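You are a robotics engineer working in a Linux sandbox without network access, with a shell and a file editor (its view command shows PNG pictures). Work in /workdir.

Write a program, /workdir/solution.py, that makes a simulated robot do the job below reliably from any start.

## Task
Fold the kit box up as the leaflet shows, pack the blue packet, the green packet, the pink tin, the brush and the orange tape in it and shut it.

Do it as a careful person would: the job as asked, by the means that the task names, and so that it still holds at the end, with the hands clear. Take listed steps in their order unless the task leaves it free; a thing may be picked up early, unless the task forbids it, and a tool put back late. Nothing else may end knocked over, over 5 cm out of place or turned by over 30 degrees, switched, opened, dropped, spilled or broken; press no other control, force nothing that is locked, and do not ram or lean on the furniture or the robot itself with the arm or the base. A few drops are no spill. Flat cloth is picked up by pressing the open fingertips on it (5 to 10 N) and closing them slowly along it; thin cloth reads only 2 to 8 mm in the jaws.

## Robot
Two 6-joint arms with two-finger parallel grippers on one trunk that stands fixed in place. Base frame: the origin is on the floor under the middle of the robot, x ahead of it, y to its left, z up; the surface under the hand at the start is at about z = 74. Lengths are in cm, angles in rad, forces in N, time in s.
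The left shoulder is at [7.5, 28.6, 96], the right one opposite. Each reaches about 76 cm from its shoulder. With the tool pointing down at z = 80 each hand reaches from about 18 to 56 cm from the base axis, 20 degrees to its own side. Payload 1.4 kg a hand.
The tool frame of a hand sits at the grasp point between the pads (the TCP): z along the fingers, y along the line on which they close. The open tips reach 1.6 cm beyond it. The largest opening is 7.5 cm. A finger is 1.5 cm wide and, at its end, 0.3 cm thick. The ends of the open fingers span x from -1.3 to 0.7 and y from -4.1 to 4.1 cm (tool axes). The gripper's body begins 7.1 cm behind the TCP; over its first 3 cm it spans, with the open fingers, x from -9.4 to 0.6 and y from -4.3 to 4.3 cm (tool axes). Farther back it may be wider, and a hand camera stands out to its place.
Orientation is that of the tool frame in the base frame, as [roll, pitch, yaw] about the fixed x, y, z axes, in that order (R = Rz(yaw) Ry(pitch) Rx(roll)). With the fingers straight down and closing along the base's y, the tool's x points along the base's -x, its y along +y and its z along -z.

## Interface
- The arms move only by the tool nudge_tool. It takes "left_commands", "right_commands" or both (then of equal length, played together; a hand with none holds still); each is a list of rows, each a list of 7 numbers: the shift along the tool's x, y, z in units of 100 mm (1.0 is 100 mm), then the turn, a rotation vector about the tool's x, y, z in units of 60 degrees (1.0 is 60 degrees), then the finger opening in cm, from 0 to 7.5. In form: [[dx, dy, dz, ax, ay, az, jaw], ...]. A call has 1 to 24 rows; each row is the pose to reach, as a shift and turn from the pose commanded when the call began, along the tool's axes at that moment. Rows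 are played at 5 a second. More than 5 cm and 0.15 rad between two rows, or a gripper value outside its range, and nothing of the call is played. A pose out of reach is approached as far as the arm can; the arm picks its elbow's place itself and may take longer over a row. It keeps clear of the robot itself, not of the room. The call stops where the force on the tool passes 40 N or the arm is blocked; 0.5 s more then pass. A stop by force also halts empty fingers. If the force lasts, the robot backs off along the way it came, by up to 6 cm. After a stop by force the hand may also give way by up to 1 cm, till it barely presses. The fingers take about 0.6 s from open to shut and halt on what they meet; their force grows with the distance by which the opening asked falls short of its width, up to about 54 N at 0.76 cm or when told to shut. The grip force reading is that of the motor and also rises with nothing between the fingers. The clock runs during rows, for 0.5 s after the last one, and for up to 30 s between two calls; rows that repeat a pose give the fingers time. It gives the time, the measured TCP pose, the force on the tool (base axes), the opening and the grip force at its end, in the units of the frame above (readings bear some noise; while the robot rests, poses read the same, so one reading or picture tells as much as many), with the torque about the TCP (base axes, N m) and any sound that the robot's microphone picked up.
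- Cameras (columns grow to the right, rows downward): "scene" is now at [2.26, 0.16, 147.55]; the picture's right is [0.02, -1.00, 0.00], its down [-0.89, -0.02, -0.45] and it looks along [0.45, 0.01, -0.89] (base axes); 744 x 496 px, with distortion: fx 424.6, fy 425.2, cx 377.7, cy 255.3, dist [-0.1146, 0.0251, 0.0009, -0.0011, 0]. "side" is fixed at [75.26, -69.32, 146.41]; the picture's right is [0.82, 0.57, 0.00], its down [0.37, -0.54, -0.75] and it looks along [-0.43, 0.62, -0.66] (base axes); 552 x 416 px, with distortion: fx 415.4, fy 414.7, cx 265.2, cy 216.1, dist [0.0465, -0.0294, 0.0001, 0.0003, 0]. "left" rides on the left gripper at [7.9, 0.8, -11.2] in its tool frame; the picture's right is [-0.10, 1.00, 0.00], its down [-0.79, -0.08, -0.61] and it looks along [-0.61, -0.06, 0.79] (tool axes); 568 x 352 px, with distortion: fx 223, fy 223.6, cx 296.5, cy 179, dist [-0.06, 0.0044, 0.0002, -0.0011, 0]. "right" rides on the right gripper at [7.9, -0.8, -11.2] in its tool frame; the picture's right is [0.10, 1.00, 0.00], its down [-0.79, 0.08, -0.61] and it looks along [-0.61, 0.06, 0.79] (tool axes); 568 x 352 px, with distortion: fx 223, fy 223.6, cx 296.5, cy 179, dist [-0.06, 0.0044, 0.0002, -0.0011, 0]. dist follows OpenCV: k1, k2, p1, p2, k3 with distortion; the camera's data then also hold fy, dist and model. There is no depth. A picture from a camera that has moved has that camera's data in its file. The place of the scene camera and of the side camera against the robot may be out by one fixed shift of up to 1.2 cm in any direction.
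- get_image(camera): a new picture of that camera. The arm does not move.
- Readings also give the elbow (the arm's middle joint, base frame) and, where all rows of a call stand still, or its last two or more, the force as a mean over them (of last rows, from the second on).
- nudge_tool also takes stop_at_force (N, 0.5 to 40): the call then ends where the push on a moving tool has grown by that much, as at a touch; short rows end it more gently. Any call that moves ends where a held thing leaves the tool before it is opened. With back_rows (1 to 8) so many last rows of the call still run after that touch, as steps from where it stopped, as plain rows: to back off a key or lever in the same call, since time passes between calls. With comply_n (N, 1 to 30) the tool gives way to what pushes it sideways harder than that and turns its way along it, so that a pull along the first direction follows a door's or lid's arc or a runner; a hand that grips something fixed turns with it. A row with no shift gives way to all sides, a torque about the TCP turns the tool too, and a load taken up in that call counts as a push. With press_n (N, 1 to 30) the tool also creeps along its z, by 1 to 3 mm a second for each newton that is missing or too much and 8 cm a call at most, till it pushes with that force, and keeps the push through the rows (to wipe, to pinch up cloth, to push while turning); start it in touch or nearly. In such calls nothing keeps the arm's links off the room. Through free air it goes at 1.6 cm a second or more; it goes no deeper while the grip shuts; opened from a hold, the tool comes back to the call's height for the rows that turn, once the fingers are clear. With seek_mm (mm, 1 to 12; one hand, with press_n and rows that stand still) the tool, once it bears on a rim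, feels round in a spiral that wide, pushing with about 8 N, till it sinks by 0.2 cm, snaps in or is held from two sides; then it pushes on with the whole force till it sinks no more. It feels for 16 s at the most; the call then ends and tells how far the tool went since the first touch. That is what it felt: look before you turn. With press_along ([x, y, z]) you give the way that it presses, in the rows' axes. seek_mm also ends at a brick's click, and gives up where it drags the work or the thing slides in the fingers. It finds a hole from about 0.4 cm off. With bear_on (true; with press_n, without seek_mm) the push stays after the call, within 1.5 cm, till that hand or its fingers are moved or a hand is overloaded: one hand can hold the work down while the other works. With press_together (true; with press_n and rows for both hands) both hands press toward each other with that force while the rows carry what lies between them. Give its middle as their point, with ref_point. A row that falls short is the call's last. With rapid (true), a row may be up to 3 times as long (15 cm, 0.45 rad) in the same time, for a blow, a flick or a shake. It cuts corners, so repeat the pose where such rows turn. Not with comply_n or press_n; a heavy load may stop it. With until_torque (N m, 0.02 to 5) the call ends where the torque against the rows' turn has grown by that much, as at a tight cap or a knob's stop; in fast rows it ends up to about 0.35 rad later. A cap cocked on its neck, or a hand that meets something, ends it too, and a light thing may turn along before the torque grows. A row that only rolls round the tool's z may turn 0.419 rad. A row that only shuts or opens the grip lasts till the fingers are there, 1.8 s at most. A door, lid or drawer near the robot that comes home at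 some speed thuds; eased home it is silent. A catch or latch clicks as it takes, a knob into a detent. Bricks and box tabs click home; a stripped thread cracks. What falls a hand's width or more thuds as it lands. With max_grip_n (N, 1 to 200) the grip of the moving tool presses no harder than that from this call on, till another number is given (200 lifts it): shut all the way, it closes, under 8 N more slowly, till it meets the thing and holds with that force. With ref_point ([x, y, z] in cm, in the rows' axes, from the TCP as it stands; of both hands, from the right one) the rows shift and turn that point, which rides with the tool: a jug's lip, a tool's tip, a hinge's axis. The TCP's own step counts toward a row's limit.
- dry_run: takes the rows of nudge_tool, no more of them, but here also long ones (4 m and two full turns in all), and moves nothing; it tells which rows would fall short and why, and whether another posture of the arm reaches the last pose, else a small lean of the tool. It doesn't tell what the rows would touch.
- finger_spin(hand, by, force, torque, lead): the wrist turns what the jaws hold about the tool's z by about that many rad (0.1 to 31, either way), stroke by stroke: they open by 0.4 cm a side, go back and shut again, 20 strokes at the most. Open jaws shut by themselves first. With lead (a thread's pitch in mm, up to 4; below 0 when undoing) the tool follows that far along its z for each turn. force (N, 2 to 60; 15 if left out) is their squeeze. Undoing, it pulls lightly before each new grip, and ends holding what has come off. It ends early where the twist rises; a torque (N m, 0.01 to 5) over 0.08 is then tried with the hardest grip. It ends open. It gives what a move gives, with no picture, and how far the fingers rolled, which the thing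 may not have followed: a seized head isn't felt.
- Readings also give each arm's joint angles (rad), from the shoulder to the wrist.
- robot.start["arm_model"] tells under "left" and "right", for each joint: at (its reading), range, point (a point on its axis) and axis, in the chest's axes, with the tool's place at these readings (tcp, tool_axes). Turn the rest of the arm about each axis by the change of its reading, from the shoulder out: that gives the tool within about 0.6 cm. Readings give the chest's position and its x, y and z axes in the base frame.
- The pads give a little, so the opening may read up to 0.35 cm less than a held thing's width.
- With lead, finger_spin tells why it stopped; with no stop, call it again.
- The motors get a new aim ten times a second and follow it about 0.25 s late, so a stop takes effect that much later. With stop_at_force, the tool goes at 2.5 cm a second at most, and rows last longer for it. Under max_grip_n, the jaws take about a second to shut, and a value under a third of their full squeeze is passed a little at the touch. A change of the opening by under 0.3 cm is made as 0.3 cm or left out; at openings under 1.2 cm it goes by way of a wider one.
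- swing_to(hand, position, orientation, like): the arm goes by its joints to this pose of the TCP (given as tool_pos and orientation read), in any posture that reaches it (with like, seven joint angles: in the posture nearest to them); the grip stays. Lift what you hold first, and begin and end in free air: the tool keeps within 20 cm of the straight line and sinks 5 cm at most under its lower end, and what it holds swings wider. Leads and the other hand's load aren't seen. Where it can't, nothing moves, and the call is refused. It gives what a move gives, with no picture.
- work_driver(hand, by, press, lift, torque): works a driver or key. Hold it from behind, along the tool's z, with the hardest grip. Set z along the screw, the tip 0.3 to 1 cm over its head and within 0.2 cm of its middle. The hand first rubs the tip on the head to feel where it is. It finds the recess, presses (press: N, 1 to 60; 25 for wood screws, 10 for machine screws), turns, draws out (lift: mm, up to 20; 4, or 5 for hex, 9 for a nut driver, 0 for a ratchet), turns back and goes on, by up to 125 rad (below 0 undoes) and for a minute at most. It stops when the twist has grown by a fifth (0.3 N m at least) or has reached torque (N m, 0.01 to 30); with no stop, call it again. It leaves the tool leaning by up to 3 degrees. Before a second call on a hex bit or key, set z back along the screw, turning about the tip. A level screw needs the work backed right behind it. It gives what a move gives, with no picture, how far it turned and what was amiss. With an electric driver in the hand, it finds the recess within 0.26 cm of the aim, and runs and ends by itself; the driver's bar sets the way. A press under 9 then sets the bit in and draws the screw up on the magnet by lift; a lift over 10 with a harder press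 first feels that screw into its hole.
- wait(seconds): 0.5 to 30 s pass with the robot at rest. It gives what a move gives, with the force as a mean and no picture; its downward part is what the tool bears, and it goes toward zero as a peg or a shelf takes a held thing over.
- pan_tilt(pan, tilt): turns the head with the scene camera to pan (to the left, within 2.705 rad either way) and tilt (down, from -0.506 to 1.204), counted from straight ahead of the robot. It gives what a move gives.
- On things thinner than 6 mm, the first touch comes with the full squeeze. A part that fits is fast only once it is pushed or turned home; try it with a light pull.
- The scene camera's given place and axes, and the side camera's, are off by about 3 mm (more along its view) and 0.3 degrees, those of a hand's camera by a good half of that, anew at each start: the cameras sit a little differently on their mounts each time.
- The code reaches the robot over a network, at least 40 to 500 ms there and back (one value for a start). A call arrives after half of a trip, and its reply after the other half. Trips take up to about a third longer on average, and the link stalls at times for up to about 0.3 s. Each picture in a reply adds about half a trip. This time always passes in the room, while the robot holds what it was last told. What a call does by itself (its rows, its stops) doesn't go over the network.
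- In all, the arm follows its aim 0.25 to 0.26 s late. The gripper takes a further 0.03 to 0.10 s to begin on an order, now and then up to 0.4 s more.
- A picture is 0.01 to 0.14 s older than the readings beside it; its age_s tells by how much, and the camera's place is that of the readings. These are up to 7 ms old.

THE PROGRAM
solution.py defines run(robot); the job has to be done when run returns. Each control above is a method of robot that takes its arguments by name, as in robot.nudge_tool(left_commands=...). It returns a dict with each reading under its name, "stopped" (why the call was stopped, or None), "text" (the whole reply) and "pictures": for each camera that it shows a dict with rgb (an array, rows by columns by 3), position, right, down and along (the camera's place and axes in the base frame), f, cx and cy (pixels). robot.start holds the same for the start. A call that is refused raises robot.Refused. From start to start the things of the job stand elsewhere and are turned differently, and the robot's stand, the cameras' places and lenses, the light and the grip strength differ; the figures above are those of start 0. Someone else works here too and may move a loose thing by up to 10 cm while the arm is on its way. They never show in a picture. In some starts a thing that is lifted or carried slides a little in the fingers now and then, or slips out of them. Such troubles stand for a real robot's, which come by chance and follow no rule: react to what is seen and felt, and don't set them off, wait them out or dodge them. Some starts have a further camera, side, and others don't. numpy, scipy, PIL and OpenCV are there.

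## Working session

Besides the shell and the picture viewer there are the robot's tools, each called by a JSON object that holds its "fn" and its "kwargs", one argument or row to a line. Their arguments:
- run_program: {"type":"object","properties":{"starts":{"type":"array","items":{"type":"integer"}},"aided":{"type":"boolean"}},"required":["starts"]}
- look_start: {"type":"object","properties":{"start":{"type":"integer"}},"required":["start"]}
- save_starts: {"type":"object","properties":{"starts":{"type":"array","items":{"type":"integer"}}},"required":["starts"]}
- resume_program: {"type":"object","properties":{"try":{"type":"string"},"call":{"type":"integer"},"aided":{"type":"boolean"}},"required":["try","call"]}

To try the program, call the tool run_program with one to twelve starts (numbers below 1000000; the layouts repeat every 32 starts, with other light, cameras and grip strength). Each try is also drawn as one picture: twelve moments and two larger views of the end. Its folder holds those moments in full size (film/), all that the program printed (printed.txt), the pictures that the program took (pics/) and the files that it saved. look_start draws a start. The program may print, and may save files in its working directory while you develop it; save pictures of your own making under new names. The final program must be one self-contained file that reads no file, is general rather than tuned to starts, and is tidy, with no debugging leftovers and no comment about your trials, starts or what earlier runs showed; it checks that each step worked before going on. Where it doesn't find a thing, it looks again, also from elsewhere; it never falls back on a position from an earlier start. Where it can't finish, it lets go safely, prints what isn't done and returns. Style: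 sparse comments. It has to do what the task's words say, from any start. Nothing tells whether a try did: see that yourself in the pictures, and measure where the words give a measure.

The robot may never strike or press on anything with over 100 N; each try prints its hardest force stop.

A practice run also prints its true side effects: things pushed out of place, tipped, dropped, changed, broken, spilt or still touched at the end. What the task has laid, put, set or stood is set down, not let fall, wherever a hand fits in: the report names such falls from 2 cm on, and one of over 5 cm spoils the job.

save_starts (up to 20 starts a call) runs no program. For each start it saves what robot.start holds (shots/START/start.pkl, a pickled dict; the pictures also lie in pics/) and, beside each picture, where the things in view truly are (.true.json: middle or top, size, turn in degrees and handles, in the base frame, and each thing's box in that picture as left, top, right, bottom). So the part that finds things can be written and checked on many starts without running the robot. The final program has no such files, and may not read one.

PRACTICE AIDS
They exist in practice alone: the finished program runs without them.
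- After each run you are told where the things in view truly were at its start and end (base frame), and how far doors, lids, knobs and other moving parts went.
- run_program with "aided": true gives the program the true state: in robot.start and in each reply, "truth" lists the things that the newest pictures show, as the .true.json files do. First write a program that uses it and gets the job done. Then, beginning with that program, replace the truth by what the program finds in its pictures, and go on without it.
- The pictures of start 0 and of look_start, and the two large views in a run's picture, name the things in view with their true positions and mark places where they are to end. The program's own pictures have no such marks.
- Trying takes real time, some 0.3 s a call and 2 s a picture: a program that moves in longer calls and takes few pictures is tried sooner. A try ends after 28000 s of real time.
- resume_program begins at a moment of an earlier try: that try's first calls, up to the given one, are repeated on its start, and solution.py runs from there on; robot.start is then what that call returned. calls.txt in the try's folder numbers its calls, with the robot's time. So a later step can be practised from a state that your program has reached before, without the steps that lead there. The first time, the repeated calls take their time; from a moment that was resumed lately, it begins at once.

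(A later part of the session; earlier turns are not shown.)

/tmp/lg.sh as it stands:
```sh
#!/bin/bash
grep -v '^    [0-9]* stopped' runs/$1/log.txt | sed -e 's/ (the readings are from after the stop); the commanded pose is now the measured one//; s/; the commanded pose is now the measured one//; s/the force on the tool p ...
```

{"fn": "run_program", "kwargs": {
  "starts": [38,45,61,36,41,53,62,63,48,57],
  "aided": true
}}

```text
start 38: the program ran to its end; ended at 1428 s after 720 calls; force stops 0; side effects: none; picture: runs/109_start38/film.png
truly, at the start (base frame, cm): kit box middle [44.1, -13.2, 74.1], turned 11.0 degrees; blue packet middle [47.0, -42.8, 74.9], turned 25.0 degrees; kit box inside top [44.1, -13.0, 74.3], turned 11.0 degrees; green packet middle [54.1, -53.3, 74.9], turned 97.0 degrees; pink tin middle [66.6, -28.3, 74.8], turned -65.0 degrees; brush middle [40.7, 30.8, 74.9], turned 32.0 degrees; orange tape middle [44.0, 40.1, 74.9], turned -26.0 degrees; kit box left front ear middle [33.8, -27.1, 74.1], turned to -0.0 degrees (shut 90.0, open 0.0); kit box left side middle [31.6, -15.5, 74.1], turned to 0.0 degrees (shut 90.0, open 0.0); kit box front wall middle [46.3, -24.7, 74.1], turned to -0.0 degrees (shut 90.0, open 0.0); kit box wall top middle [46.8, -27.5, 74.1], turned to -0.0 degrees (shut 90.0, open 0.0); kit box left lid wing middle [28.4, 7.5, 74.1], turned to 0.0 degrees (shut 90.0, open 0.0); kit box inner wall middle [47.4, -30.3, 74.1], turned to -0.0 degrees (shut 90.0, open 0.0); kit box left back ear middle [29.5, -4.0, 74.1], turned to 0.0 degrees (shut 90.0, open 0.0); kit box lid middle [39.9, 9.4, 74.1], turned to -0.0 degrees (shut 90.0, open 0.0); kit box back wall middle [42.0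, -1.6, 74.1], turned to -0.0 degrees (shut 90.0, open 0.0)
truly, at the end (base frame, cm): kit box middle [46.6, 3.0, 74.1], turned 168.0 degrees; blue packet middle [50.1, -1.3, 75.2], turned 80.0 degrees; kit box inside top [46.5, 2.9, 74.3], turned 168.0 degrees; green packet middle [40.1, 0.3, 75.2], turned -101.0 degrees; pink tin middle [43.4, 7.5, 75.1], turned 30.0 degrees; brush middle [44.9, -1.1, 75.2], turned -102.0 degrees; orange tape middle [50.6, 5.3, 75.2], turned 178.0 degrees; kit box right front ear middle [41.3, 13.2, 76.7], turned to 89.6 degrees (shut 90.0, open 0.0); kit box wall top middle [48.3, 11.7, 79.3], turned to 83.2 degrees (shut 90.0, open 0.0); kit box right side middle [36.6, 5.1, 76.7], turned to 89.6 degrees (shut 90.0, open 0.0); kit box front wall middle [48.4, 12.0, 76.7], turned to 89.5 degrees (shut 90.0, open 0.0)
truly, parts that move: kit box left front ear turns from 90 (shut) to 0 (open) degrees: -0 at the start, -58.7 to 155.8 on the way, 89.6 at the end; kit box left side turns from 90 (shut) to 0 (open) degrees: 0 at the start, 0 to 157.5 on the way, 89.6 at the end; kit box front wall turns from 90 (shut) to 0 (open) degrees: -0 at the start, -0.5 to 90.9 on the way, 89.5 at the end; kit box wall top turns from 90 (shut) to 0 (open) degrees: -0 at the start, -2.2 to 87.1 on the way, 83.2 at the end; kit box left lid wing turns from 90 (shut) to 0 (open) degrees: 0 at the start, 0 to 172 on the way, 92.5 at the end; kit box inner wall turns from 90 (shut) to 0 (open) degrees: -0 at the start, -0.1 to 122.7 on the way, 95.9 at the end; kit box left back ear turns from 90 (shut) to 0 (open) degrees: 0 at the start, -66.8 to 165.6 on the way, 89.8 at the end; kit box lid turns from 90 (shut) to 0 (open) degrees: -0 at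 the start, -1.9 to 94.4 on the way, 94.4 at the end

start 45: the program ran to its end; ended at 1235 s after 607 calls; force stops 2, the hardest at 40 N; side effects: none; picture: runs/109_start45/film.png
truly, at the start (base frame, cm): kit box middle [39.8, -2.5, 74.1], turned -17.0 degrees; blue packet middle [61.4, -26.0, 74.9], turned 58.0 degrees; kit box inside top [39.8, -2.3, 74.3], turned -17.0 degrees; green packet middle [34.3, -40.6, 74.9], turned -105.0 degrees; pink tin middle [43.5, -30.0, 74.8], turned 167.0 degrees; brush middle [37.7, 46.2, 74.9], turned 52.0 degrees; orange tape middle [55.7, 41.0, 74.9], turned 147.0 degrees; kit box lid flap middle [49.8, 29.7, 74.1], turned to 0.0 degrees (shut 90.0, open 0.0); kit box left lid wing middle [35.5, 23.2, 74.1], turned to 0.0 degrees (shut 90.0, open 0.0); kit box inner wall middle [34.6, -19.1, 74.1], turned to -0.0 degrees (shut 90.0, open 0.0); kit box wall top middle [35.4, -16.4, 74.1], turned to -0.0 degrees (shut 90.0, open 0.0); kit box lid middle [46.6, 19.4, 74.1], turned to 0.0 degrees (shut 90.0, open 0.0); kit box front wall middle [36.3, -13.7, 74.1], turned to -0.0 degrees (shut 90.0, open 0.0); clamp bar middle [55.0, -69.0, 74.5], turned 0.0 degrees; kit box left front ear middle [24.1, -9.9, 74.1], turned to -0.0 degrees (shut 90.0, open 0.0); kit box right front ear middle [48.4, -17.5, 74.1], turned to -0.0 degrees (shut 90.0, open 0.0)
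truly, at the end (base frame, cm): kit box middle [30.1, 10.1, 74.1], turned 31.0 degrees; blue packet middle [61.4, -26.0, 74.9], turned 58.0 degrees; kit box inside top [30.1, 10.3, 74.3], turned 31.0 degrees; green packet middle [34.3, -40.6, 74.9], turned -105.0 degrees; pink tin middle [51.3, -30.0, 74.8], turned 163.0 degrees; brush middle [36.8, 47.5, 74.9], turned 32.0 degrees; orange tape middle [55.7, 41.0, 74.9], turned 147.0 degrees; kit box right lid wing middle [28.2, 36.1, 74.2], turned to 0.3 degrees (shut 90.0, open 0.0); kit box lid flap middle [12.8, 39.0, 74.2], turned to 0.5 degrees (shut 90.0, open 0.0); kit box lid middle [18.3, 29.8, 74.1], turned to -0.0 degrees (shut 90.0, open 0.0); kit box right back ear middle [32.4, 22.1, 77.4], turned to 84.0 degrees (shut 90.0, open 0.0); kit box back wall middle [24.1, 20.2, 74.2], turned to 0.0 degrees (shut 90.0, open 0.0); kit box left lid wing middle [8.1, 24.0, 74.2], turned to 0.2 degrees (shut 90.0, open 0.0); kit box left back ear middle [18.6, 13.6, 77.4], turned to 87.8 degrees (shut 90.0, open 0.0); kit box right side middle [39.5, 15.7, 76.6], turned to 73.6 degrees (shut 90.0, open 0.0); kit box left side middle [20.9, 4.5, 76.6], turned to 74.4 degrees (shut 90.0, open 0.0)
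truly, parts that move: kit box lid flap turns from 90 (shut) to 0 (open) degrees: 0 at the start, 0 to 0.5 on the way, 0.5 at the end; kit box left lid wing turns from 90 (shut) to 0 (open) degrees: 0 at the start, 0 to 0.3 on the way, 0.2 at the end; kit box inner wall turns from 90 (shut) to 0 (open) degrees: -0 at the start, -0.1 to 108.8 on the way, 35.9 at the end; kit box wall top turns from 90 (shut) to 0 (open) degrees: -0 at the start, -3.9 to 12.9 on the way, 1.4 at the end; kit box lid turns from 90 (shut) to 0 (open) degrees: 0 at the start, -0.2 to 1.4 on the way, -0 at the end; kit box front wall turns from 90 (shut) to 0 (open) degrees: -0 at the start, -0.9 to 99.7 on the way, 55.9 at the end; kit box left front ear turns from 90 (shut) to 0 (open) degrees: -0 at the start, -17.1 to 168.8 on the way, 88.7 at the end; kit box right front ear turns from 90 (shut) to 0 (open) degrees: -0 at the start, -39 to 141 on the way, 79.9 at the end

start 61: the program ran to its end; ended at 1751 s after 844 calls; force stops 2, the hardest at 40 N; side effects: none; picture: runs/109_start61/film.png
truly, at the start (base frame, cm): kit box middle [52.3, -10.4, 74.1], turned 14.0 degrees; blue packet middle [49.1, -47.2, 74.9], turned 163.0 degrees; kit box inside top [52.3, -10.2, 74.3], turned 14.0 degrees; green packet middle [52.8, -37.2, 74.9], turned 50.0 degrees; pink tin middle [66.1, -37.0, 74.8], turned -148.0 degrees; brush middle [41.4, 41.9, 74.9], turned 26.0 degrees; orange tape middle [50.4, 33.9, 74.9], turned -16.0 degrees; kit box lid flap middle [44.1, 22.3, 74.1], turned to 0.0 degrees (shut 90.0, open 0.0); kit box lid middle [46.7, 11.8, 74.1], turned to 0.0 degrees (shut 90.0, open 0.0); kit box left front ear middle [42.8, -24.9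, 74.1], turned to -0.0 degrees (shut 90.0, open 0.0); kit box left lid wing middle [35.3, 9.3, 74.1], turned to 0.0 degrees (shut 90.0, open 0.0); kit box right lid wing middle [58.0, 15.0, 74.1], turned to 0.0 degrees (shut 90.0, open 0.0)
truly, at the end (base frame, cm): kit box middle [42.4, -5.2, 74.1], turned -3.0 degrees; blue packet middle [49.1, -47.2, 74.9], turned 163.0 degrees; kit box inside top [42.4, -5.0, 74.3], turned -3.0 degrees; green packet middle [52.8, -37.2, 74.9], turned 50.0 degrees; pink tin middle [66.1, -37.0, 74.8], turned -148.0 degrees; brush middle [41.4, 41.9, 74.9], turned 26.0 degrees; orange tape middle [50.9, 35.5, 74.9], turned -13.0 degrees; kit box left lid wing middle [32.0, 18.7, 74.2], turned to 0.2 degrees (shut 90.0, open 0.0); kit box lid flap middle [44.3, 28.4, 74.2], turned to 0.1 degrees (shut 90.0, open 0.0); kit box lid middle [43.7, 17.7, 74.2], turned to -0.0 degrees (shut 90.0, open 0.0); kit box wall top middle [41.7, -17.7, 78.4], turned to 20.1 degrees (shut 90.0, open 0.0); kit box left front ear middle [34.3, -13.7, 77.1], turned to 88.3 degrees (shut 90.0, open 0.0); kit box inner wall middle [41.8, -15.6, 80.0], turned to 79.4 degrees (shut 90.0, open 0.0); kit box front wall middle [41.8, -16.0, 76.1], turned to 50.7 degrees (shut 90.0, open 0.0); kit box left back ear middle [35.2, 4.4, 77.1], turned to 82.1 degrees (shut 90.0, open 0.0)
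truly, parts that move: kit box lid flap turns from 90 (shut) to 0 (open) degrees: 0 at the start, 0 to 0.1 on the way, 0.1 at the end; kit box lid turns from 90 (shut) to 0 (open) degrees: 0 at the start, -0.4 to 1.6 on the way, -0 at the end; kit box left front ear turns from 90 (shut) to 0 (open) degrees: -0 at the start, -41.8 to 166 on the way, 88.3 at the end; kit box left lid wing turns from 90 (shut) to 0 (open) degrees: 0 at the start, 0 to 0.3 on the way, 0.2 at the end; kit box right lid wing turns from 90 (shut) to 0 (open) degrees: 0 at the start, 0 to 0.7 on the way, 0.5 at the end; kit box left side turns from 90 (shut) to 0 (open) degrees: 0 at the start, 0 to 151.4 on the way, 82.3 at the end; kit box inner wall turns from 90 (shut) to 0 (open) degrees: -0 at the start, -0.2 to 132.2 on the way, 79.4 at the end; kit box back wall turns from 90 (shut) to 0 (open) degrees: -0 at the start, -1.4 to 2 on the way, 0 at the end

start 36: the program ran to its end; ended at 1705 s after 826 calls; force stops 6, the hardest at 44 N; side effects: none; picture: runs/109_start36/film.png
truly, at the start (base frame, cm): kit box middle [47.6, -4.0, 74.1], turned 2.0 degrees; blue packet middle [66.5, -30.0, 74.9], turned -73.0 degrees; kit box inside top [47.6, -3.8, 74.3], turned 2.0 degrees; green packet middle [56.8, -35.4, 74.9], turned 11.0 degrees; pink tin middle [48.4, -46.1, 74.8], turned 81.0 degrees; brush middle [48.3, 37.9, 74.9], turned 5.0 degrees; orange tape middle [63.0, 34.1, 74.9], turned -2.0 degrees; kit box lid flap middle [46.7, 29.7, 74.1], turned to 0.0 degrees (shut 90.0, open 0.0); kit box left lid wing middle [35.3, 18.9, 74.1], turned to 0.0 degrees (shut 90.0, open 0.0); kit box lid middle [47.0, 18.9, 74.1], turned to 0.0 degrees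 (shut 90.0, open 0.0); kit box inner wall middle [48.1, -21.5, 74.1], turned to -0.0 degrees (shut 90.0, open 0.0); kit box right lid wing middle [58.7, 19.6, 74.1], turned to 0.0 degrees (shut 90.0, open 0.0); kit box left front ear middle [35.3, -16.1, 74.1], turned to -0.0 degrees (shut 90.0, open 0.0)
truly, at the end (base frame, cm): kit box middle [45.9, -8.1, 74.1], turned 3.0 degrees; blue packet middle [40.0, -4.3, 75.2], turned 94.0 degrees; kit box inside top [45.9, -7.9, 74.3], turned 3.0 degrees; green packet middle [50.2, -4.0, 75.2], turned 94.0 degrees; pink tin middle [49.1, -10.8, 75.1], turned -164.0 degrees; brush middle [45.2, -4.6, 75.2], turned -87.0 degrees; orange tape middle [41.5, -11.0, 75.2], turned -106.0 degrees; kit box left front ear middle [39.2, -17.3, 76.7], turned to 89.6 degrees (shut 90.0, open 0.0); kit box wall top middle [46.4, -16.9, 79.3], turned to 84.7 degrees (shut 90.0, open 0.0); kit box front wall middle [46.5, -17.2, 76.7], turned to 89.5 degrees (shut 90.0, open 0.0); kit box inner wall middle [46.4, -16.5, 76.8], turned to 94.5 degrees (shut 90.0, open 0.0); kit box lid flap middle [46.4, -16.1, 76.5], turned to 85.3 degrees (shut 90.0, open 0.0); kit box left side middle [35.8, -8.7, 76.7], turned to 89.6 degrees (shut 90.0, open 0.0); kit box left lid wing middle [36.2, -8.2, 76.9], turned to 89.7 degrees (shut 90.0, open 0.0); kit box right front ear middle [53.7, -16.5, 76.7], turned to 89.6 degrees (shut 90.0, open 0.0)
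truly, parts that move: kit box lid flap turns from 90 (shut) to 0 (open) degrees: 0 at the start, 0 to 123.6 on the way, 85.3 at the end; kit box left lid wing turns from 90 (shut) to 0 (open) degrees: 0 at the start, 0 to 172 on the way, 89.7 at the end; kit box lid turns from 90 (shut) to 0 (open) degrees: 0 at the start, -1.7 to 94.5 on the way, 94.5 at the end; kit box inner wall turns from 90 (shut) to 0 (open) degrees: -0 at the start, -0.1 to 122.5 on the way, 94.5 at the end; kit box right lid wing turns from 90 (shut) to 0 (open) degrees: 0 at the start, 0 to 172 on the way, 93.1 at the end; kit box left front ear turns from 90 (shut) to 0 (open) degrees: -0 at the start, -17.6 to 167.7 on the way, 89.6 at the end; kit box left back ear turns from 90 (shut) to 0 (open) degrees: 0 at the start, -17.7 to 167.1 on the way, 89.7 at the end; kit box wall top turns from 90 (shut) to 0 (open) degrees: -0 at the start, -3 to 88.4 on the way, 84.7 at the end

start 41: the program ran to its end; ended at 2361 s after 1113 calls; force stops 12, the hardest at 49 N; side effects: none; picture: runs/109_start41/film.png
truly, at the start (base frame, cm): kit box middle [45.4, 5.5, 74.1], turned 38.0 degrees; blue packet middle [32.1, -30.2, 74.9], turned 56.0 degrees; kit box inside top [45.3, 5.7, 74.3], turned 38.0 degrees; green packet middle [46.7, -33.5, 74.9], turned -21.0 degrees; pink tin middle [57.4, -23.6, 74.8], turned 35.0 degrees; brush middle [63.5, 46.6, 74.9], turned 135.0 degrees; orange tape middle [35.7, 57.0, 74.9], turned 71.0 degrees; kit box lid flap middle [24.7, 32.1, 74.1], turned to 0.0 degrees (shut 90.0, open 0.0); kit box right lid wing middle [40.3, 31.1, 74.1], turned to 0.0 degrees (shut 90.0, open 0.0); kit box lid middle [31.3, 23.6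, 74.1], turned to -0.0 degrees (shut 90.0, open 0.0); kit box right back ear middle [48.2, 22.6, 74.1], turned to 0.0 degrees (shut 90.0, open 0.0); kit box left front ear middle [42.6, -11.5, 74.1], turned to 0.0 degrees (shut 90.0, open 0.0); kit box left lid wing middle [21.9, 16.7, 74.1], turned to 0.0 degrees (shut 90.0, open 0.0)
truly, at the end (base frame, cm): kit box middle [39.3, -3.6, 74.1], turned 11.0 degrees; blue packet middle [33.0, -0.6, 75.2], turned 119.0 degrees; kit box inside top [39.2, -3.5, 74.3], turned 11.0 degrees; green packet middle [43.4, -1.0, 75.2], turned 87.0 degrees; pink tin middle [42.4, -6.6, 75.1], turned 128.0 degrees; brush middle [38.6, 1.2, 75.2], turned 108.0 degrees; orange tape middle [37.4, -5.6, 75.2], turned -48.0 degrees; kit box left front ear middle [33.7, -13.8, 76.9], turned to 87.9 degrees (shut 90.0, open 0.0); kit box lid flap middle [36.9, 9.0, 96.4], turned to 60.0 degrees (shut 90.0, open 0.0); kit box wall top middle [41.6, -15.7, 78.5], turned to 44.4 degrees (shut 90.0, open 0.0); kit box lid middle [36.7, 9.7, 86.5], turned to 35.7 degrees (shut 90.0, open 0.0); kit box inner wall middle [41.1, -13.3, 79.3], turned to 73.3 degrees (shut 90.0, open 0.0); kit box left lid wing middle [27.5, 6.0, 87.1], turned to 89.4 degrees (shut 90.0, open 0.0); kit box front wall middle [41.3, -14.2, 76.2], turned to 51.4 degrees (shut 90.0, open 0.0); kit box left side middle [29.2, -5.6, 76.7], turned to 86.9 degrees (shut 90.0, open 0.0); kit box right lid wing middle [46.5, 9.6, 87.1], turned to 93.2 degrees (shut 90.0, open 0.0)
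truly, parts that move: kit box lid flap turns from 90 (shut) to 0 (open) degrees: 0 at the start, 0 to 118.8 on the way, 60 at the end; kit box right lid wing turns from 90 (shut) to 0 (open) degrees: 0 at the start, 0 to 172 on the way, 93.2 at the end; kit box lid turns from 90 (shut) to 0 (open) degrees: -0 at the start, -3.3 to 64.7 on the way, 35.7 at the end; kit box right back ear turns from 90 (shut) to 0 (open) degrees: 0 at the start, -33.2 to 144.8 on the way, 87.6 at the end; kit box left front ear turns from 90 (shut) to 0 (open) degrees: 0 at the start, -55.4 to 166.8 on the way, 87.9 at the end; kit box left lid wing turns from 90 (shut) to 0 (open) degrees: 0 at the start, 0 to 172 on the way, 89.4 at the end; kit box back wall turns from 90 (shut) to 0 (open) degrees: -0 at the start, -2.2 to 90.5 on the way, 72.4 at the end; kit box left back ear turns from 90 (shut) to 0 (open) degrees: 0 at the start, -55.4 to 165.2 on the way, 88.6 at the end

start 53: the program ran to its end; ended at 1973 s after 998 calls; force stops 8, the hardest at 43 N; side effects: none; picture: runs/109_start53/film.png
truly, at the start (base frame, cm): kit box middle [39.3, 18.7, 74.1], turned 6.0 degrees; blue packet middle [32.4, -18.4, 74.9], turned 136.0 degrees; kit box inside top [39.2, 18.8, 74.3], turned 6.0 degrees; green packet middle [59.5, -16.2, 74.9], turned -135.0 degrees; pink tin middle [64.9, -0.4, 74.8], turned 26.0 degrees; brush middle [25.1, 59.7, 74.9], turned -101.0 degrees; orange tape middle [35.5, 64.0, 74.9], turned -97.0 degrees; kit box lid flap middle [35.7, 52.1, 74.1], turned to 0.0 degrees (shut 90.0, open 0.0); kit box left lid wing middle [25.2, 40.6, 74.1], turned to 0.0 degrees (shut 90.0, open 0.0); kit box lid middle [36.8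, 41.5, 74.1], turned to 0.0 degrees (shut 90.0, open 0.0); clamp bar middle [50.0, -54.0, 74.5], turned 0.0 degrees; kit box left back ear middle [25.4, 28.9, 74.1], turned to 0.0 degrees (shut 90.0, open 0.0); kit box right lid wing middle [48.4, 43.0, 74.1], turned to 0.0 degrees (shut 90.0, open 0.0); kit box back wall middle [38.0, 30.3, 74.1], turned to -0.0 degrees (shut 90.0, open 0.0); purple swatch middle [41.0, -71.0, 74.4], turned -90.0 degrees; orange swatch middle [59.9, -62.0, 74.4], turned -90.0 degrees
truly, at the end (base frame, cm): kit box middle [42.0, -2.1, 74.1], turned 0.0 degrees; blue packet middle [36.5, 1.7, 75.2], turned -90.0 degrees; kit box inside top [42.0, -1.9, 74.3], turned 0.0 degrees; green packet middle [46.8, 1.9, 75.2], turned -91.0 degrees; pink tin middle [44.7, -5.0, 76.6], turned 3.0 degrees; brush middle [42.0, 1.9, 75.2], turned 89.0 degrees; orange tape middle [38.1, -4.9, 75.2], turned 141.0 degrees; clamp bar middle [50.0, -54.0, 74.5], turned 0.0 degrees; kit box left front ear middle [34.7, -10.9, 76.7], turned to 89.6 degrees (shut 90.0, open 0.0); kit box wall top middle [42.0, -10.9, 79.3], turned to 82.1 degrees (shut 90.0, open 0.0); purple swatch middle [41.0, -71.0, 74.4], turned -90.0 degrees; kit box left back ear middle [34.8, 6.8, 76.7], turned to 89.5 degrees (shut 90.0, open 0.0); kit box front wall middle [42.0, -11.2, 76.7], turned to 89.5 degrees (shut 90.0, open 0.0); kit box inner wall middle [42.0, -10.5, 76.8], turned to 97.0 degrees (shut 90.0, open 0.0); kit box lid flap middle [42.0, -10.1, 76.9], turned to 86.5 degrees (shut 90.0, open 0.0); kit box back wall middle [42.1, 7.2, 76.7], turned to 87.6 degrees (shut 90.0, open 0.0)
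truly, parts that move: kit box lid flap turns from 90 (shut) to 0 (open) degrees: 0 at the start, 0 to 120 on the way, 86.5 at the end; kit box left lid wing turns from 90 (shut) to 0 (open) degrees: 0 at the start, 0 to 172 on the way, 90.5 at the end; kit box lid turns from 90 (shut) to 0 (open) degrees: 0 at the start, -0.2 to 93.3 on the way, 93.3 at the end; kit box left back ear turns from 90 (shut) to 0 (open) degrees: 0 at the start, -47.4 to 167.6 on the way, 89.5 at the end; kit box right lid wing turns from 90 (shut) to 0 (open) degrees: 0 at the start, 0 to 172 on the way, 92.3 at the end; kit box back wall turns from 90 (shut) to 0 (open) degrees: -0 at the start, -0.8 to 90.5 on the way, 87.6 at the end; kit box left side turns from 90 (shut) to 0 (open) degrees: 0 at the start, 0 to 153.2 on the way, 89.4 at the end; kit box right back ear turns from 90 (shut) to 0 (open) degrees: 0 at the start, -44.3 to 160.9 on the way, 89.6 at the end

start 62: the program ran to its end; ended at 1475 s after 674 calls; force stops 1, the hardest at 44 N; side effects: none; picture: runs/109_start62/film.png
truly, at the start (base frame, cm): kit box middle [46.7, 8.3, 74.1], turned -176.0 degrees; blue packet middle [37.9, -36.4, 74.9], turned 12.0 degrees; kit box inside top [46.7, 8.2, 74.3], turned -176.0 degrees; green packet middle [51.3, -35.0, 74.9], turned 3.0 degrees; pink tin middle [61.0, -31.7, 74.8], turned 164.0 degrees; brush middle [50.4, 57.9, 74.9], turned 32.0 degrees; orange tape middle [36.7, 47.9, 74.9], turned 125.0 degrees; kit box right lid wing middle [36.4, -15.6, 74.1], turned to 0.0 degrees (shut 90.0, open 0.0); kit box right front ear middle [33.2, 19.3, 74.1], turned to -0.0 degrees (shut 90.0, open 0.0); kit box right back ear middle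 [34.7, -4.1, 74.1], turned to 0.0 degrees (shut 90.0, open 0.0); kit box right side middle [34.0, 7.6, 74.1], turned to 0.0 degrees (shut 90.0, open 0.0); kit box front wall middle [45.9, 20.0, 74.1], turned to -0.0 degrees (shut 90.0, open 0.0); kit box lid middle [48.1, -14.5, 74.1], turned to 0.0 degrees (shut 90.0, open 0.0); kit box wall top middle [45.7, 22.9, 74.1], turned to -0.0 degrees (shut 90.0, open 0.0); kit box back wall middle [47.4, -3.4, 74.1], turned to -0.0 degrees (shut 90.0, open 0.0); kit box inner wall middle [45.6, 25.8, 74.1], turned to -0.0 degrees (shut 90.0, open 0.0)
truly, at the end (base frame, cm): kit box middle [42.0, 3.6, 74.1], turned 178.0 degrees; blue packet middle [46.0, 0.1, 75.2], turned 90.0 degrees; kit box inside top [42.0, 3.5, 74.3], turned 178.0 degrees; green packet middle [35.6, 0.0, 75.2], turned 89.0 degrees; pink tin middle [37.4, 7.3, 75.1], turned -95.0 degrees; brush middle [41.0, -0.2, 75.2], turned -93.0 degrees; orange tape middle [45.1, 7.1, 75.2], turned 99.0 degrees; kit box right front ear middle [35.0, 12.7, 76.7], turned to 89.6 degrees (shut 90.0, open 0.0); kit box wall top middle [42.3, 12.5, 79.3], turned to 81.6 degrees (shut 90.0, open 0.0); kit box front wall middle [42.3, 12.8, 76.7], turned to 89.5 degrees (shut 90.0, open 0.0); kit box inner wall middle [42.3, 12.1, 76.8], turned to 97.5 degrees (shut 90.0, open 0.0); kit box lid flap middle [42.2, 11.7, 76.5], turned to 85.3 degrees (shut 90.0, open 0.0); kit box right side middle [31.8, 4.0, 76.7], turned to 89.6 degrees (shut 90.0, open 0.0); kit box right lid wing middle [32.2, 3.5, 76.9], turned to 89.7 degrees (shut 90.0, open 0.0)
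truly, parts that move: kit box right lid wing turns from 90 (shut) to 0 (open) degrees: 0 at the start, 0 to 172 on the way, 89.7 at the end; kit box right front ear turns from 90 (shut) to 0 (open) degrees: -0 at the start, -40.2 to 166.2 on the way, 89.6 at the end; kit box right back ear turns from 90 (shut) to 0 (open) degrees: 0 at the start, -40.1 to 165.8 on the way, 89.8 at the end; kit box right side turns from 90 (shut) to 0 (open) degrees: 0 at the start, 0 to 151 on the way, 89.6 at the end; kit box front wall turns from 90 (shut) to 0 (open) degrees: -0 at the start, -1.1 to 91.6 on the way, 89.5 at the end; kit box lid turns from 90 (shut) to 0 (open) degrees: 0 at the start, -0.2 to 94.5 on the way, 94.5 at the end; kit box wall top turns from 90 (shut) to 0 (open) degrees: -0 at the start, -2.1 to 87.1 on the way, 81.6 at the end; kit box back wall turns from 90 (shut) to 0 (open) degrees: -0 at the start, -1.7 to 90.5 on the way, 87.7 at the end

start 63: the program ran to its end; ended at 2150 s after 1008 calls; force stops 3, the hardest at 40 N; side effects: wj kit tape on the floor; picture: runs/109_start63/film.png
truly, at the start (base frame, cm): kit box middle [49.0, 2.1, 74.1], turned 0.0 degrees; blue packet middle [43.8, -23.7, 74.9], turned 153.0 degrees; kit box inside top [49.0, 2.3, 74.3], turned 0.0 degrees; green packet middle [54.8, -31.7, 74.9], turned -60.0 degrees; pink tin middle [36.9, -39.1, 74.8], turned -40.0 degrees; brush middle [50.9, 47.5, 74.9], turned 139.0 degrees; orange tape middle [29.5, 37.0, 74.9], turned -74.0 degrees; kit box left back ear middle [36.4, 13.9, 74.1], turned to 0.0 degrees (shut 90.0, open 0.0); kit box left lid wing middle [37.5, 25.5, 74.1], turned to 0.0 degrees (shut 90.0, open 0.0); kit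 box left side middle [36.3, 2.2, 74.1], turned to 0.0 degrees (shut 90.0, open 0.0); kit box back wall middle [49.1, 13.8, 74.1], turned to -0.0 degrees (shut 90.0, open 0.0); kit box lid middle [49.2, 25.0, 74.1], turned to 0.0 degrees (shut 90.0, open 0.0); kit box left front ear middle [36.2, -9.5, 74.1], turned to -0.0 degrees (shut 90.0, open 0.0); kit box lid flap middle [49.3, 35.8, 74.1], turned to 0.0 degrees (shut 90.0, open 0.0); kit box front wall middle [49.0, -9.6, 74.1], turned to -0.0 degrees (shut 90.0, open 0.0); kit box right back ear middle [61.8, 13.7, 74.1], turned to 0.0 degrees (shut 90.0, open 0.0)
truly, at the end (base frame, cm): kit box middle [45.1, -3.0, 74.1], turned 10.0 degrees; blue packet middle [38.7, -0.4, 75.2], turned -80.0 degrees; kit box inside top [45.1, -2.8, 74.3], turned 10.0 degrees; green packet middle [49.1, 1.7, 75.2], turned 99.0 degrees; pink tin middle [48.3, -5.1, 75.1], turned 59.0 degrees; brush middle [44.2, 0.9, 75.2], turned 100.0 degrees; orange tape middle [-5.0, 26.7, 0.9], turned 45.0 degrees; kit box lid flap middle [39.2, 29.1, 76.0], turned to 60.4 degrees (shut 90.0, open 0.0); kit box left lid wing middle [31.5, 18.2, 76.1], turned to 93.0 degrees (shut 90.0, open 0.0); kit box lid middle [41.0, 19.6, 74.2], turned to -0.0 degrees (shut 90.0, open 0.0); kit box left front ear middle [39.5, -13.0, 76.8], turned to 89.6 degrees (shut 90.0, open 0.0); kit box right lid wing middle [50.3, 21.6, 76.1], turned to 94.1 degrees (shut 90.0, open 0.0); kit box wall top middle [46.7, -11.7, 79.3], turned to 81.4 degrees (shut 90.0, open 0.0); kit box front wall middle [46.8, -12.0, 76.7], turned to 89.5 degrees (shut 90.0, open 0.0); kit box inner wall middle [46.6, -11.3, 76.8], turned to 97.7 degrees (shut 90.0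, open 0.0)
truly, parts that move: kit box left back ear turns from 90 (shut) to 0 (open) degrees: 0 at the start, -45.4 to 168.2 on the way, 88.9 at the end; kit box left lid wing turns from 90 (shut) to 0 (open) degrees: 0 at the start, 0 to 172 on the way, 93 at the end; kit box left side turns from 90 (shut) to 0 (open) degrees: 0 at the start, 0 to 152.6 on the way, 88.8 at the end; kit box back wall turns from 90 (shut) to 0 (open) degrees: -0 at the start, -2.8 to 1.5 on the way, 0 at the end; kit box lid turns from 90 (shut) to 0 (open) degrees: 0 at the start, -0.2 to 2.2 on the way, -0 at the end; kit box left front ear turns from 90 (shut) to 0 (open) degrees: -0 at the start, -45.5 to 166.3 on the way, 89.6 at the end; kit box lid flap turns from 90 (shut) to 0 (open) degrees: 0 at the start, 0 to 118.3 on the way, 60.4 at the end; kit box front wall turns from 90 (shut) to 0 (open) degrees: -0 at the start, -1.2 to 92.5 on the way, 89.5 at the end

start 48: the program ran to its end; ended at 1733 s after 755 calls; force stops 0; side effects: none; picture: runs/109_start48/film.png
truly, at the start (base frame, cm): kit box middle [50.7, -9.8, 74.1], turned 23.0 degrees; blue packet middle [42.8, -36.9, 74.9], turned -142.0 degrees; kit box inside top [50.6, -9.6, 74.3], turned 23.0 degrees; green packet middle [78.0, -31.6, 74.9], turned 78.0 degrees; pink tin middle [52.1, -37.9, 74.8], turned 66.0 degrees; brush middle [57.2, 32.4, 74.9], turned 28.0 degrees; orange tape middle [46.0, 47.1, 74.9], turned 151.0 degrees; kit box lid flap middle [37.5, 21.2, 74.1], turned to 0.0 degrees (shut 90.0, open 0.0); kit box left front ear middle [43.6, -25.6, 74.1], turned to -0.0 degrees (shut 90.0, open 0.0); kit box lid middle [41.7, 11.3, 74.1], turned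 to -0.0 degrees (shut 90.0, open 0.0); kit box left side middle [39.0, -14.7, 74.1], turned to 0.0 degrees (shut 90.0, open 0.0); kit box right lid wing middle [52.3, 16.2, 74.1], turned to 0.0 degrees (shut 90.0, open 0.0); kit box left lid wing middle [30.8, 7.1, 74.1], turned to 0.0 degrees (shut 90.0, open 0.0)
truly, at the end (base frame, cm): kit box middle [44.8, -6.2, 74.1], turned 4.0 degrees; blue packet middle [39.1, -3.4, 75.2], turned 93.0 degrees; kit box inside top [44.8, -6.0, 74.3], turned 4.0 degrees; green packet middle [48.9, -1.9, 75.2], turned 99.0 degrees; pink tin middle [48.0, -9.2, 75.1], turned 175.0 degrees; brush middle [63.4, 30.3, 74.9], turned 94.0 degrees; orange tape middle [46.7, 47.2, 74.9], turned 158.0 degrees; kit box lid flap middle [42.6, 26.3, 76.0], turned to 61.0 degrees (shut 90.0, open 0.0); kit box left front ear middle [38.2, -15.5, 76.8], turned to 89.6 degrees (shut 90.0, open 0.0); kit box left lid wing middle [33.7, 16.4, 76.1], turned to 93.4 degrees (shut 90.0, open 0.0); kit box wall top middle [45.4, -15.0, 79.3], turned to 86.6 degrees (shut 90.0, open 0.0); kit box front wall middle [45.4, -15.4, 76.7], turned to 89.4 degrees (shut 90.0, open 0.0); kit box inner wall middle [45.4, -14.7, 76.8], turned to 92.6 degrees (shut 90.0, open 0.0); kit box left side middle [34.6, -6.9, 76.7], turned to 89.0 degrees (shut 90.0, open 0.0); kit box lid middle [43.2, 16.7, 74.2], turned to -0.0 degrees (shut 90.0, open 0.0)
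truly, parts that move: kit box lid flap turns from 90 (shut) to 0 (open) degrees: 0 at the start, 0 to 117.9 on the way, 61 at the end; kit box left front ear turns from 90 (shut) to 0 (open) degrees: -0 at the start, -14 to 168.3 on the way, 89.6 at the end; kit box lid turns from 90 (shut) to 0 (open) degrees: -0 at the start, -0.3 to 1.7 on the way, -0 at the end; kit box left side turns from 90 (shut) to 0 (open) degrees: 0 at the start, 0 to 144.3 on the way, 89 at the end; kit box right lid wing turns from 90 (shut) to 0 (open) degrees: 0 at the start, 0 to 172 on the way, 94.7 at the end; kit box left lid wing turns from 90 (shut) to 0 (open) degrees: 0 at the start, 0 to 172 on the way, 93.4 at the end; kit box back wall turns from 90 (shut) to 0 (open) degrees: -0 at the start, -2.2 to 2 on the way, 0 at the end; kit box right back ear turns from 90 (shut) to 0 (open) degrees: 0 at the start, -45 to 160.2 on the way, 85.2 at the end

start 57: the program ran to its end; ended at 2334 s after 1111 calls; force stops 4, the hardest at 40 N; side effects: none; picture: runs/109_start57/film.png
truly, at the start (base frame, cm): kit box middle [52.4, -6.8, 74.1], turned 28.0 degrees; blue packet middle [48.2, -40.0, 74.9], turned 32.0 degrees; kit box inside top [52.3, -6.7, 74.3], turned 28.0 degrees; green packet middle [59.6, -37.2, 74.9], turned -148.0 degrees; pink tin middle [75.1, -38.5, 74.8], turned 47.0 degrees; brush middle [44.3, 35.1, 74.9], turned 137.0 degrees; orange tape middle [57.6, 42.8, 74.9], turned 95.0 degrees; kit box left lid wing middle [31.2, 8.4, 74.1], turned to 0.0 degrees (shut 90.0, open 0.0); kit box left back ear middle [35.7, -2.4, 74.1], turned to 0.0 degrees (shut 90.0, open 0.0); kit box lid middle [41.7, 13.5, 74.1], turned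 to -0.0 degrees (shut 90.0, open 0.0); kit box back wall middle [46.9, 3.6, 74.1], turned to -0.0 degrees (shut 90.0, open 0.0); kit box lid flap middle [36.7, 23.0, 74.1], turned to 0.0 degrees (shut 90.0, open 0.0); kit box left side middle [41.1, -12.7, 74.1], turned to 0.0 degrees (shut 90.0, open 0.0); kit box right lid wing middle [51.9, 19.2, 74.1], turned to 0.0 degrees (shut 90.0, open 0.0); kit box right back ear middle [58.2, 9.4, 74.1], turned to 0.0 degrees (shut 90.0, open 0.0); kit box right side middle [63.6, -0.9, 74.1], turned to 0.0 degrees (shut 90.0, open 0.0)
truly, at the end (base frame, cm): kit box middle [45.2, -14.5, 74.1], turned 1.0 degrees; blue packet middle [39.5, -10.7, 75.2], turned 92.0 degrees; kit box inside top [45.2, -14.3, 74.3], turned 1.0 degrees; green packet middle [49.6, -10.3, 75.2], turned -92.0 degrees; pink tin middle [48.3, -17.1, 75.1], turned 144.0 degrees; brush middle [44.4, -10.6, 75.2], turned 91.0 degrees; orange tape middle [40.7, -17.3, 75.2], turned -7.0 degrees; kit box left front ear middle [38.2, -23.5, 76.7], turned to 89.6 degrees (shut 90.0, open 0.0); kit box wall top middle [45.4, -23.4, 79.3], turned to 80.4 degrees (shut 90.0, open 0.0); kit box front wall middle [45.4, -23.7, 76.7], turned to 89.5 degrees (shut 90.0, open 0.0); kit box inner wall middle [45.4, -23.0, 76.9], turned to 98.7 degrees (shut 90.0, open 0.0); kit box lid flap middle [45.4, -22.5, 76.5], turned to 85.2 degrees (shut 90.0, open 0.0); kit box left side middle [35.1, -14.7, 76.7], turned to 89.6 degrees (shut 90.0, open 0.0); kit box left lid wing middle [35.5, -14.3, 76.9], turned to 89.9 degrees (shut 90.0, open 0.0); kit box lid middle [45.2, -13.8, 78.9], turned to 94.5 degrees (shut 90.0, open 0.0); kit box right front ear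 middle [52.7, -23.2, 76.7], turned to 89.6 degrees (shut 90.0, open 0.0)
truly, parts that move: kit box left lid wing turns from 90 (shut) to 0 (open) degrees: 0 at the start, 0 to 172 on the way, 89.9 at the end; kit box left back ear turns from 90 (shut) to 0 (open) degrees: 0 at the start, -47 to 162.5 on the way, 89.5 at the end; kit box lid turns from 90 (shut) to 0 (open) degrees: -0 at the start, -2.8 to 94.5 on the way, 94.5 at the end; kit box back wall turns from 90 (shut) to 0 (open) degrees: -0 at the start, -1.4 to 90.5 on the way, 87.7 at the end; kit box lid flap turns from 90 (shut) to 0 (open) degrees: 0 at the start, 0 to 117.5 on the way, 85.2 at the end; kit box left side turns from 90 (shut) to 0 (open) degrees: 0 at the start, 0 to 153 on the way, 89.6 at the end; kit box right lid wing turns from 90 (shut) to 0 (open) degrees: 0 at the start, 0 to 172 on the way, 92.7 at the end; kit box right back ear turns from 90 (shut) to 0 (open) degrees: 0 at the start, -53.7 to 159 on the way, 89.5 at the end
```

```bash
cd /workdir; /tmp/lg.sh 109_start45 175 | awk '/checkpoint flat/{p=1} p' | head -75
```

```text
checkpoint flat call 176
192 394s pinch r m0.6 inner [37.] [6 17.4 4.4 0.1] | [39 -0 -20.] top 6/-0 inn 7/6 s- 85/82
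205 425s pinch r m0.6 inner [37.] [5.8 17.3 4.5 14.3] | [38 -1 -19.] top 14/-0 inn 18/18 s- 73/82
215 443s slide r m5.6 [38.5 -0.9 -0.3] [40.5 -3.9 -0.1] | [40 -4 -4.] s- 84/82
228 471s slide l m6.1 [40.3 -4.1 -0.1] [36.3 -1.1 0.1] | [36 -1 3.] [-0.5 -0 -0.6] 
245 513s ear l m1.3 back ear+ [170.] 0.24 | [37 -1 4.] be+ 84/85 s- 70/82
258 541s slide r m2.7 [36.6 -0.8 0.1] [36.6 -0.8 -0.2] | [37 -1 -13.] s- 83/82
272 574s ear l m1.3 back ear- [170.] 0.2 | [37 -1 -14.] be- 89/89
289 616s ear r m0.4 front ear+ [170.] 0.28 | [38 1 -28.] s+ 82/82 fe+ 92/74 s- 73/82
305 649s slide l m3.7 [38.2 0.5 -0.5] [46.2 -5.5 -0.1] | [46 -6 -4.] fe+ 75~74 s- 83/83
319 681s ear r m2.4 front ear- [170.] 0.18 | [46 -6 -4.] top 10/0 inn 12~18 fe- 91/89
checkpoint ears call 320
332 707s slide r m6.6 [46.4 -5.7 -0.1] [42.4 -2.7 -0.1] | [42 -3 -5.] 
351 751s raise r m0.3 | [43 -2 -5.] fro 45/45 top 41/1 inn 53/55 s+ 76~82 fe+ 75/103
360 tuck -0.23 [-3 -8.2 5.6] 0.0 46.1 f93 t8.3 s88.5
365 776s tucked r m1.0 False | [43 -2 -5.] fro 41/52 top 60/1 inn 73/62 fe+ 80/90
374 tuck -0.2 [-3 -8.4 5.6] 0.0 46.7 f92 t7.3 s92.2
379 799s tucked r m0.9 False | [43 -2 -5.] 
388 tuck -0.22 [-3 -8.5 5.6] 0.0 45.4 f93 t7.0 s90.9
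393 822s tucked r m0.9 False | [43 -2 -5.] s- 81~80
rolling the front wall over: the right arm stopped in row 15 (right hand): 40 N
412 858s review None | [43 -2 -5.] top 64/1 s+ 78/79
425 tuck -0.2 [-3.1 -8.5 5.7] 0.0 46.1 f91 t5.7 s89.3
430 890s tucked r m0.6 False | [43 -2 -5.] top 58/1 inn 101/62 fe+ 82/80
438 tuck 0.0 [-3.2 -8.4 3.9] 4.88 57.3 f72 t4.9 s103.5
439 rock 4.9 f75 t5.0 s101.3
440 rock 4.9 f75 t5.1 s101.7
441 rock 4.9 f75 t5.1 s101.9
442 rock 4.88 f75 t5.1 s102.1
443 rock 4.88 f75 t5.1 s102.3
444 rock 4.88 f75 t5.1 s102.4
445 rock 4.88 f74 t5.1 s102.5
450 929s tucked r m0.7 False | [43 -2 -5.] inn 110/62
458 tuck 0.0 [-3.2 -9.8 3.1] 4.66 58.9 f57 t3.9 s108.3
459 rock 4.62 f58 t4.6 s104.7
rolling the front wall over: the right arm stopped in row 9 (right hand): the held thing left the tool
471 970s review None | [43 -1 -5.] fro 12/52 top 50/1 inn 100/33 s+ 74/76 fe+ 81/77
482 990s slide l m6.7 [43.1 -1.4 -0.1] [41.1 -1.4 -0.1] | [41 -1 -6.] sh0.73 fro 7/51 top 59/1 inn 106/33 s- 83/83
rolling the front wall over: the panel is not between the fingers
502 1033s review None | [41 3 -9.] fro 44/52 inn 109/42
516 1054s slide l m6.1 [40.6 2.5 -0.2] [36.6 -0.5 -0 ] | [37 -1 -2.] [-0.3 -0.8 -0.8] top 50/2 inn 55/42
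530 tuck -0.21 [-3 -7.6 5.6] 0.0 44.5 f100 t10.9 s78.7
535 1090s tucked r m4.5 False | [37 -0 -1.] fro 46/56 top 55/1 inn 106/42 s+ 71/72 fe+ 81/128 s- 70/70
545 tuck -0.71 [-2.7 -9.2 2.8] 0.2 59.8 f90 t-3.9 s4.8
550 1113s tucked r m4.4 False | [37 -0 -1.] fro 20/56 top 26/0 inn 84/31 fe+ 82/80
rolling the front wall over: the right arm stopped in row 10 (left hand): 40 N
571 1157s review None | [38 0 1.] fro 34/56 top 67/0 inn 138/39 s- 71/74
585 tuck -0.54 [-2.8 -9 1.8] 4.2 57.1 f71 t6.7 s84.2
586 rock 4.16 f66 t7.2 s91.3
587 rock 4.04 f68 t6.9 s86.3
588 rock 3.96 f71 t6.8 s81.9
589 rock 3.86 f71 t6.6 s79.1
590 rock 3.74 f73 t6.8 s75.6
591 rock 0.28 f91 t0.8 s4.3
596 1206s tucked r m2.9 False | [40 -0 4.] fro 29/60 top 74/1 inn 143/31 s- 76/74
 not seen 601 0.45
rolling the front wall over: the box is not seen where it should be
607 1234s review None | [30 10 31.] sh0.77 fro 19/56 top 53/1 inn 100/37
Traceback (most recent call last):
 File "solution.py", line 2291, in run
 try: f()
 ~^^
 File "solution.py", line 1857, in fold_front
 self.persist('rolling the front wall over', lambda: self.clicked, step, 14, family('front'))
 ~~~~~~~~~~~~^^^^^^^^^^^^^^^^^^^^^^^^^^^^^^^^^^^^^^^^^^^^^^^^^^^^^^^^^^^^^^^^^^^^^^^^^^^^^^^^
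 File "solution.py", line 1721, in persist
 raise Trouble(what + ' is not done')
<run_path>.Trouble: rolling the front wall over is not done
```

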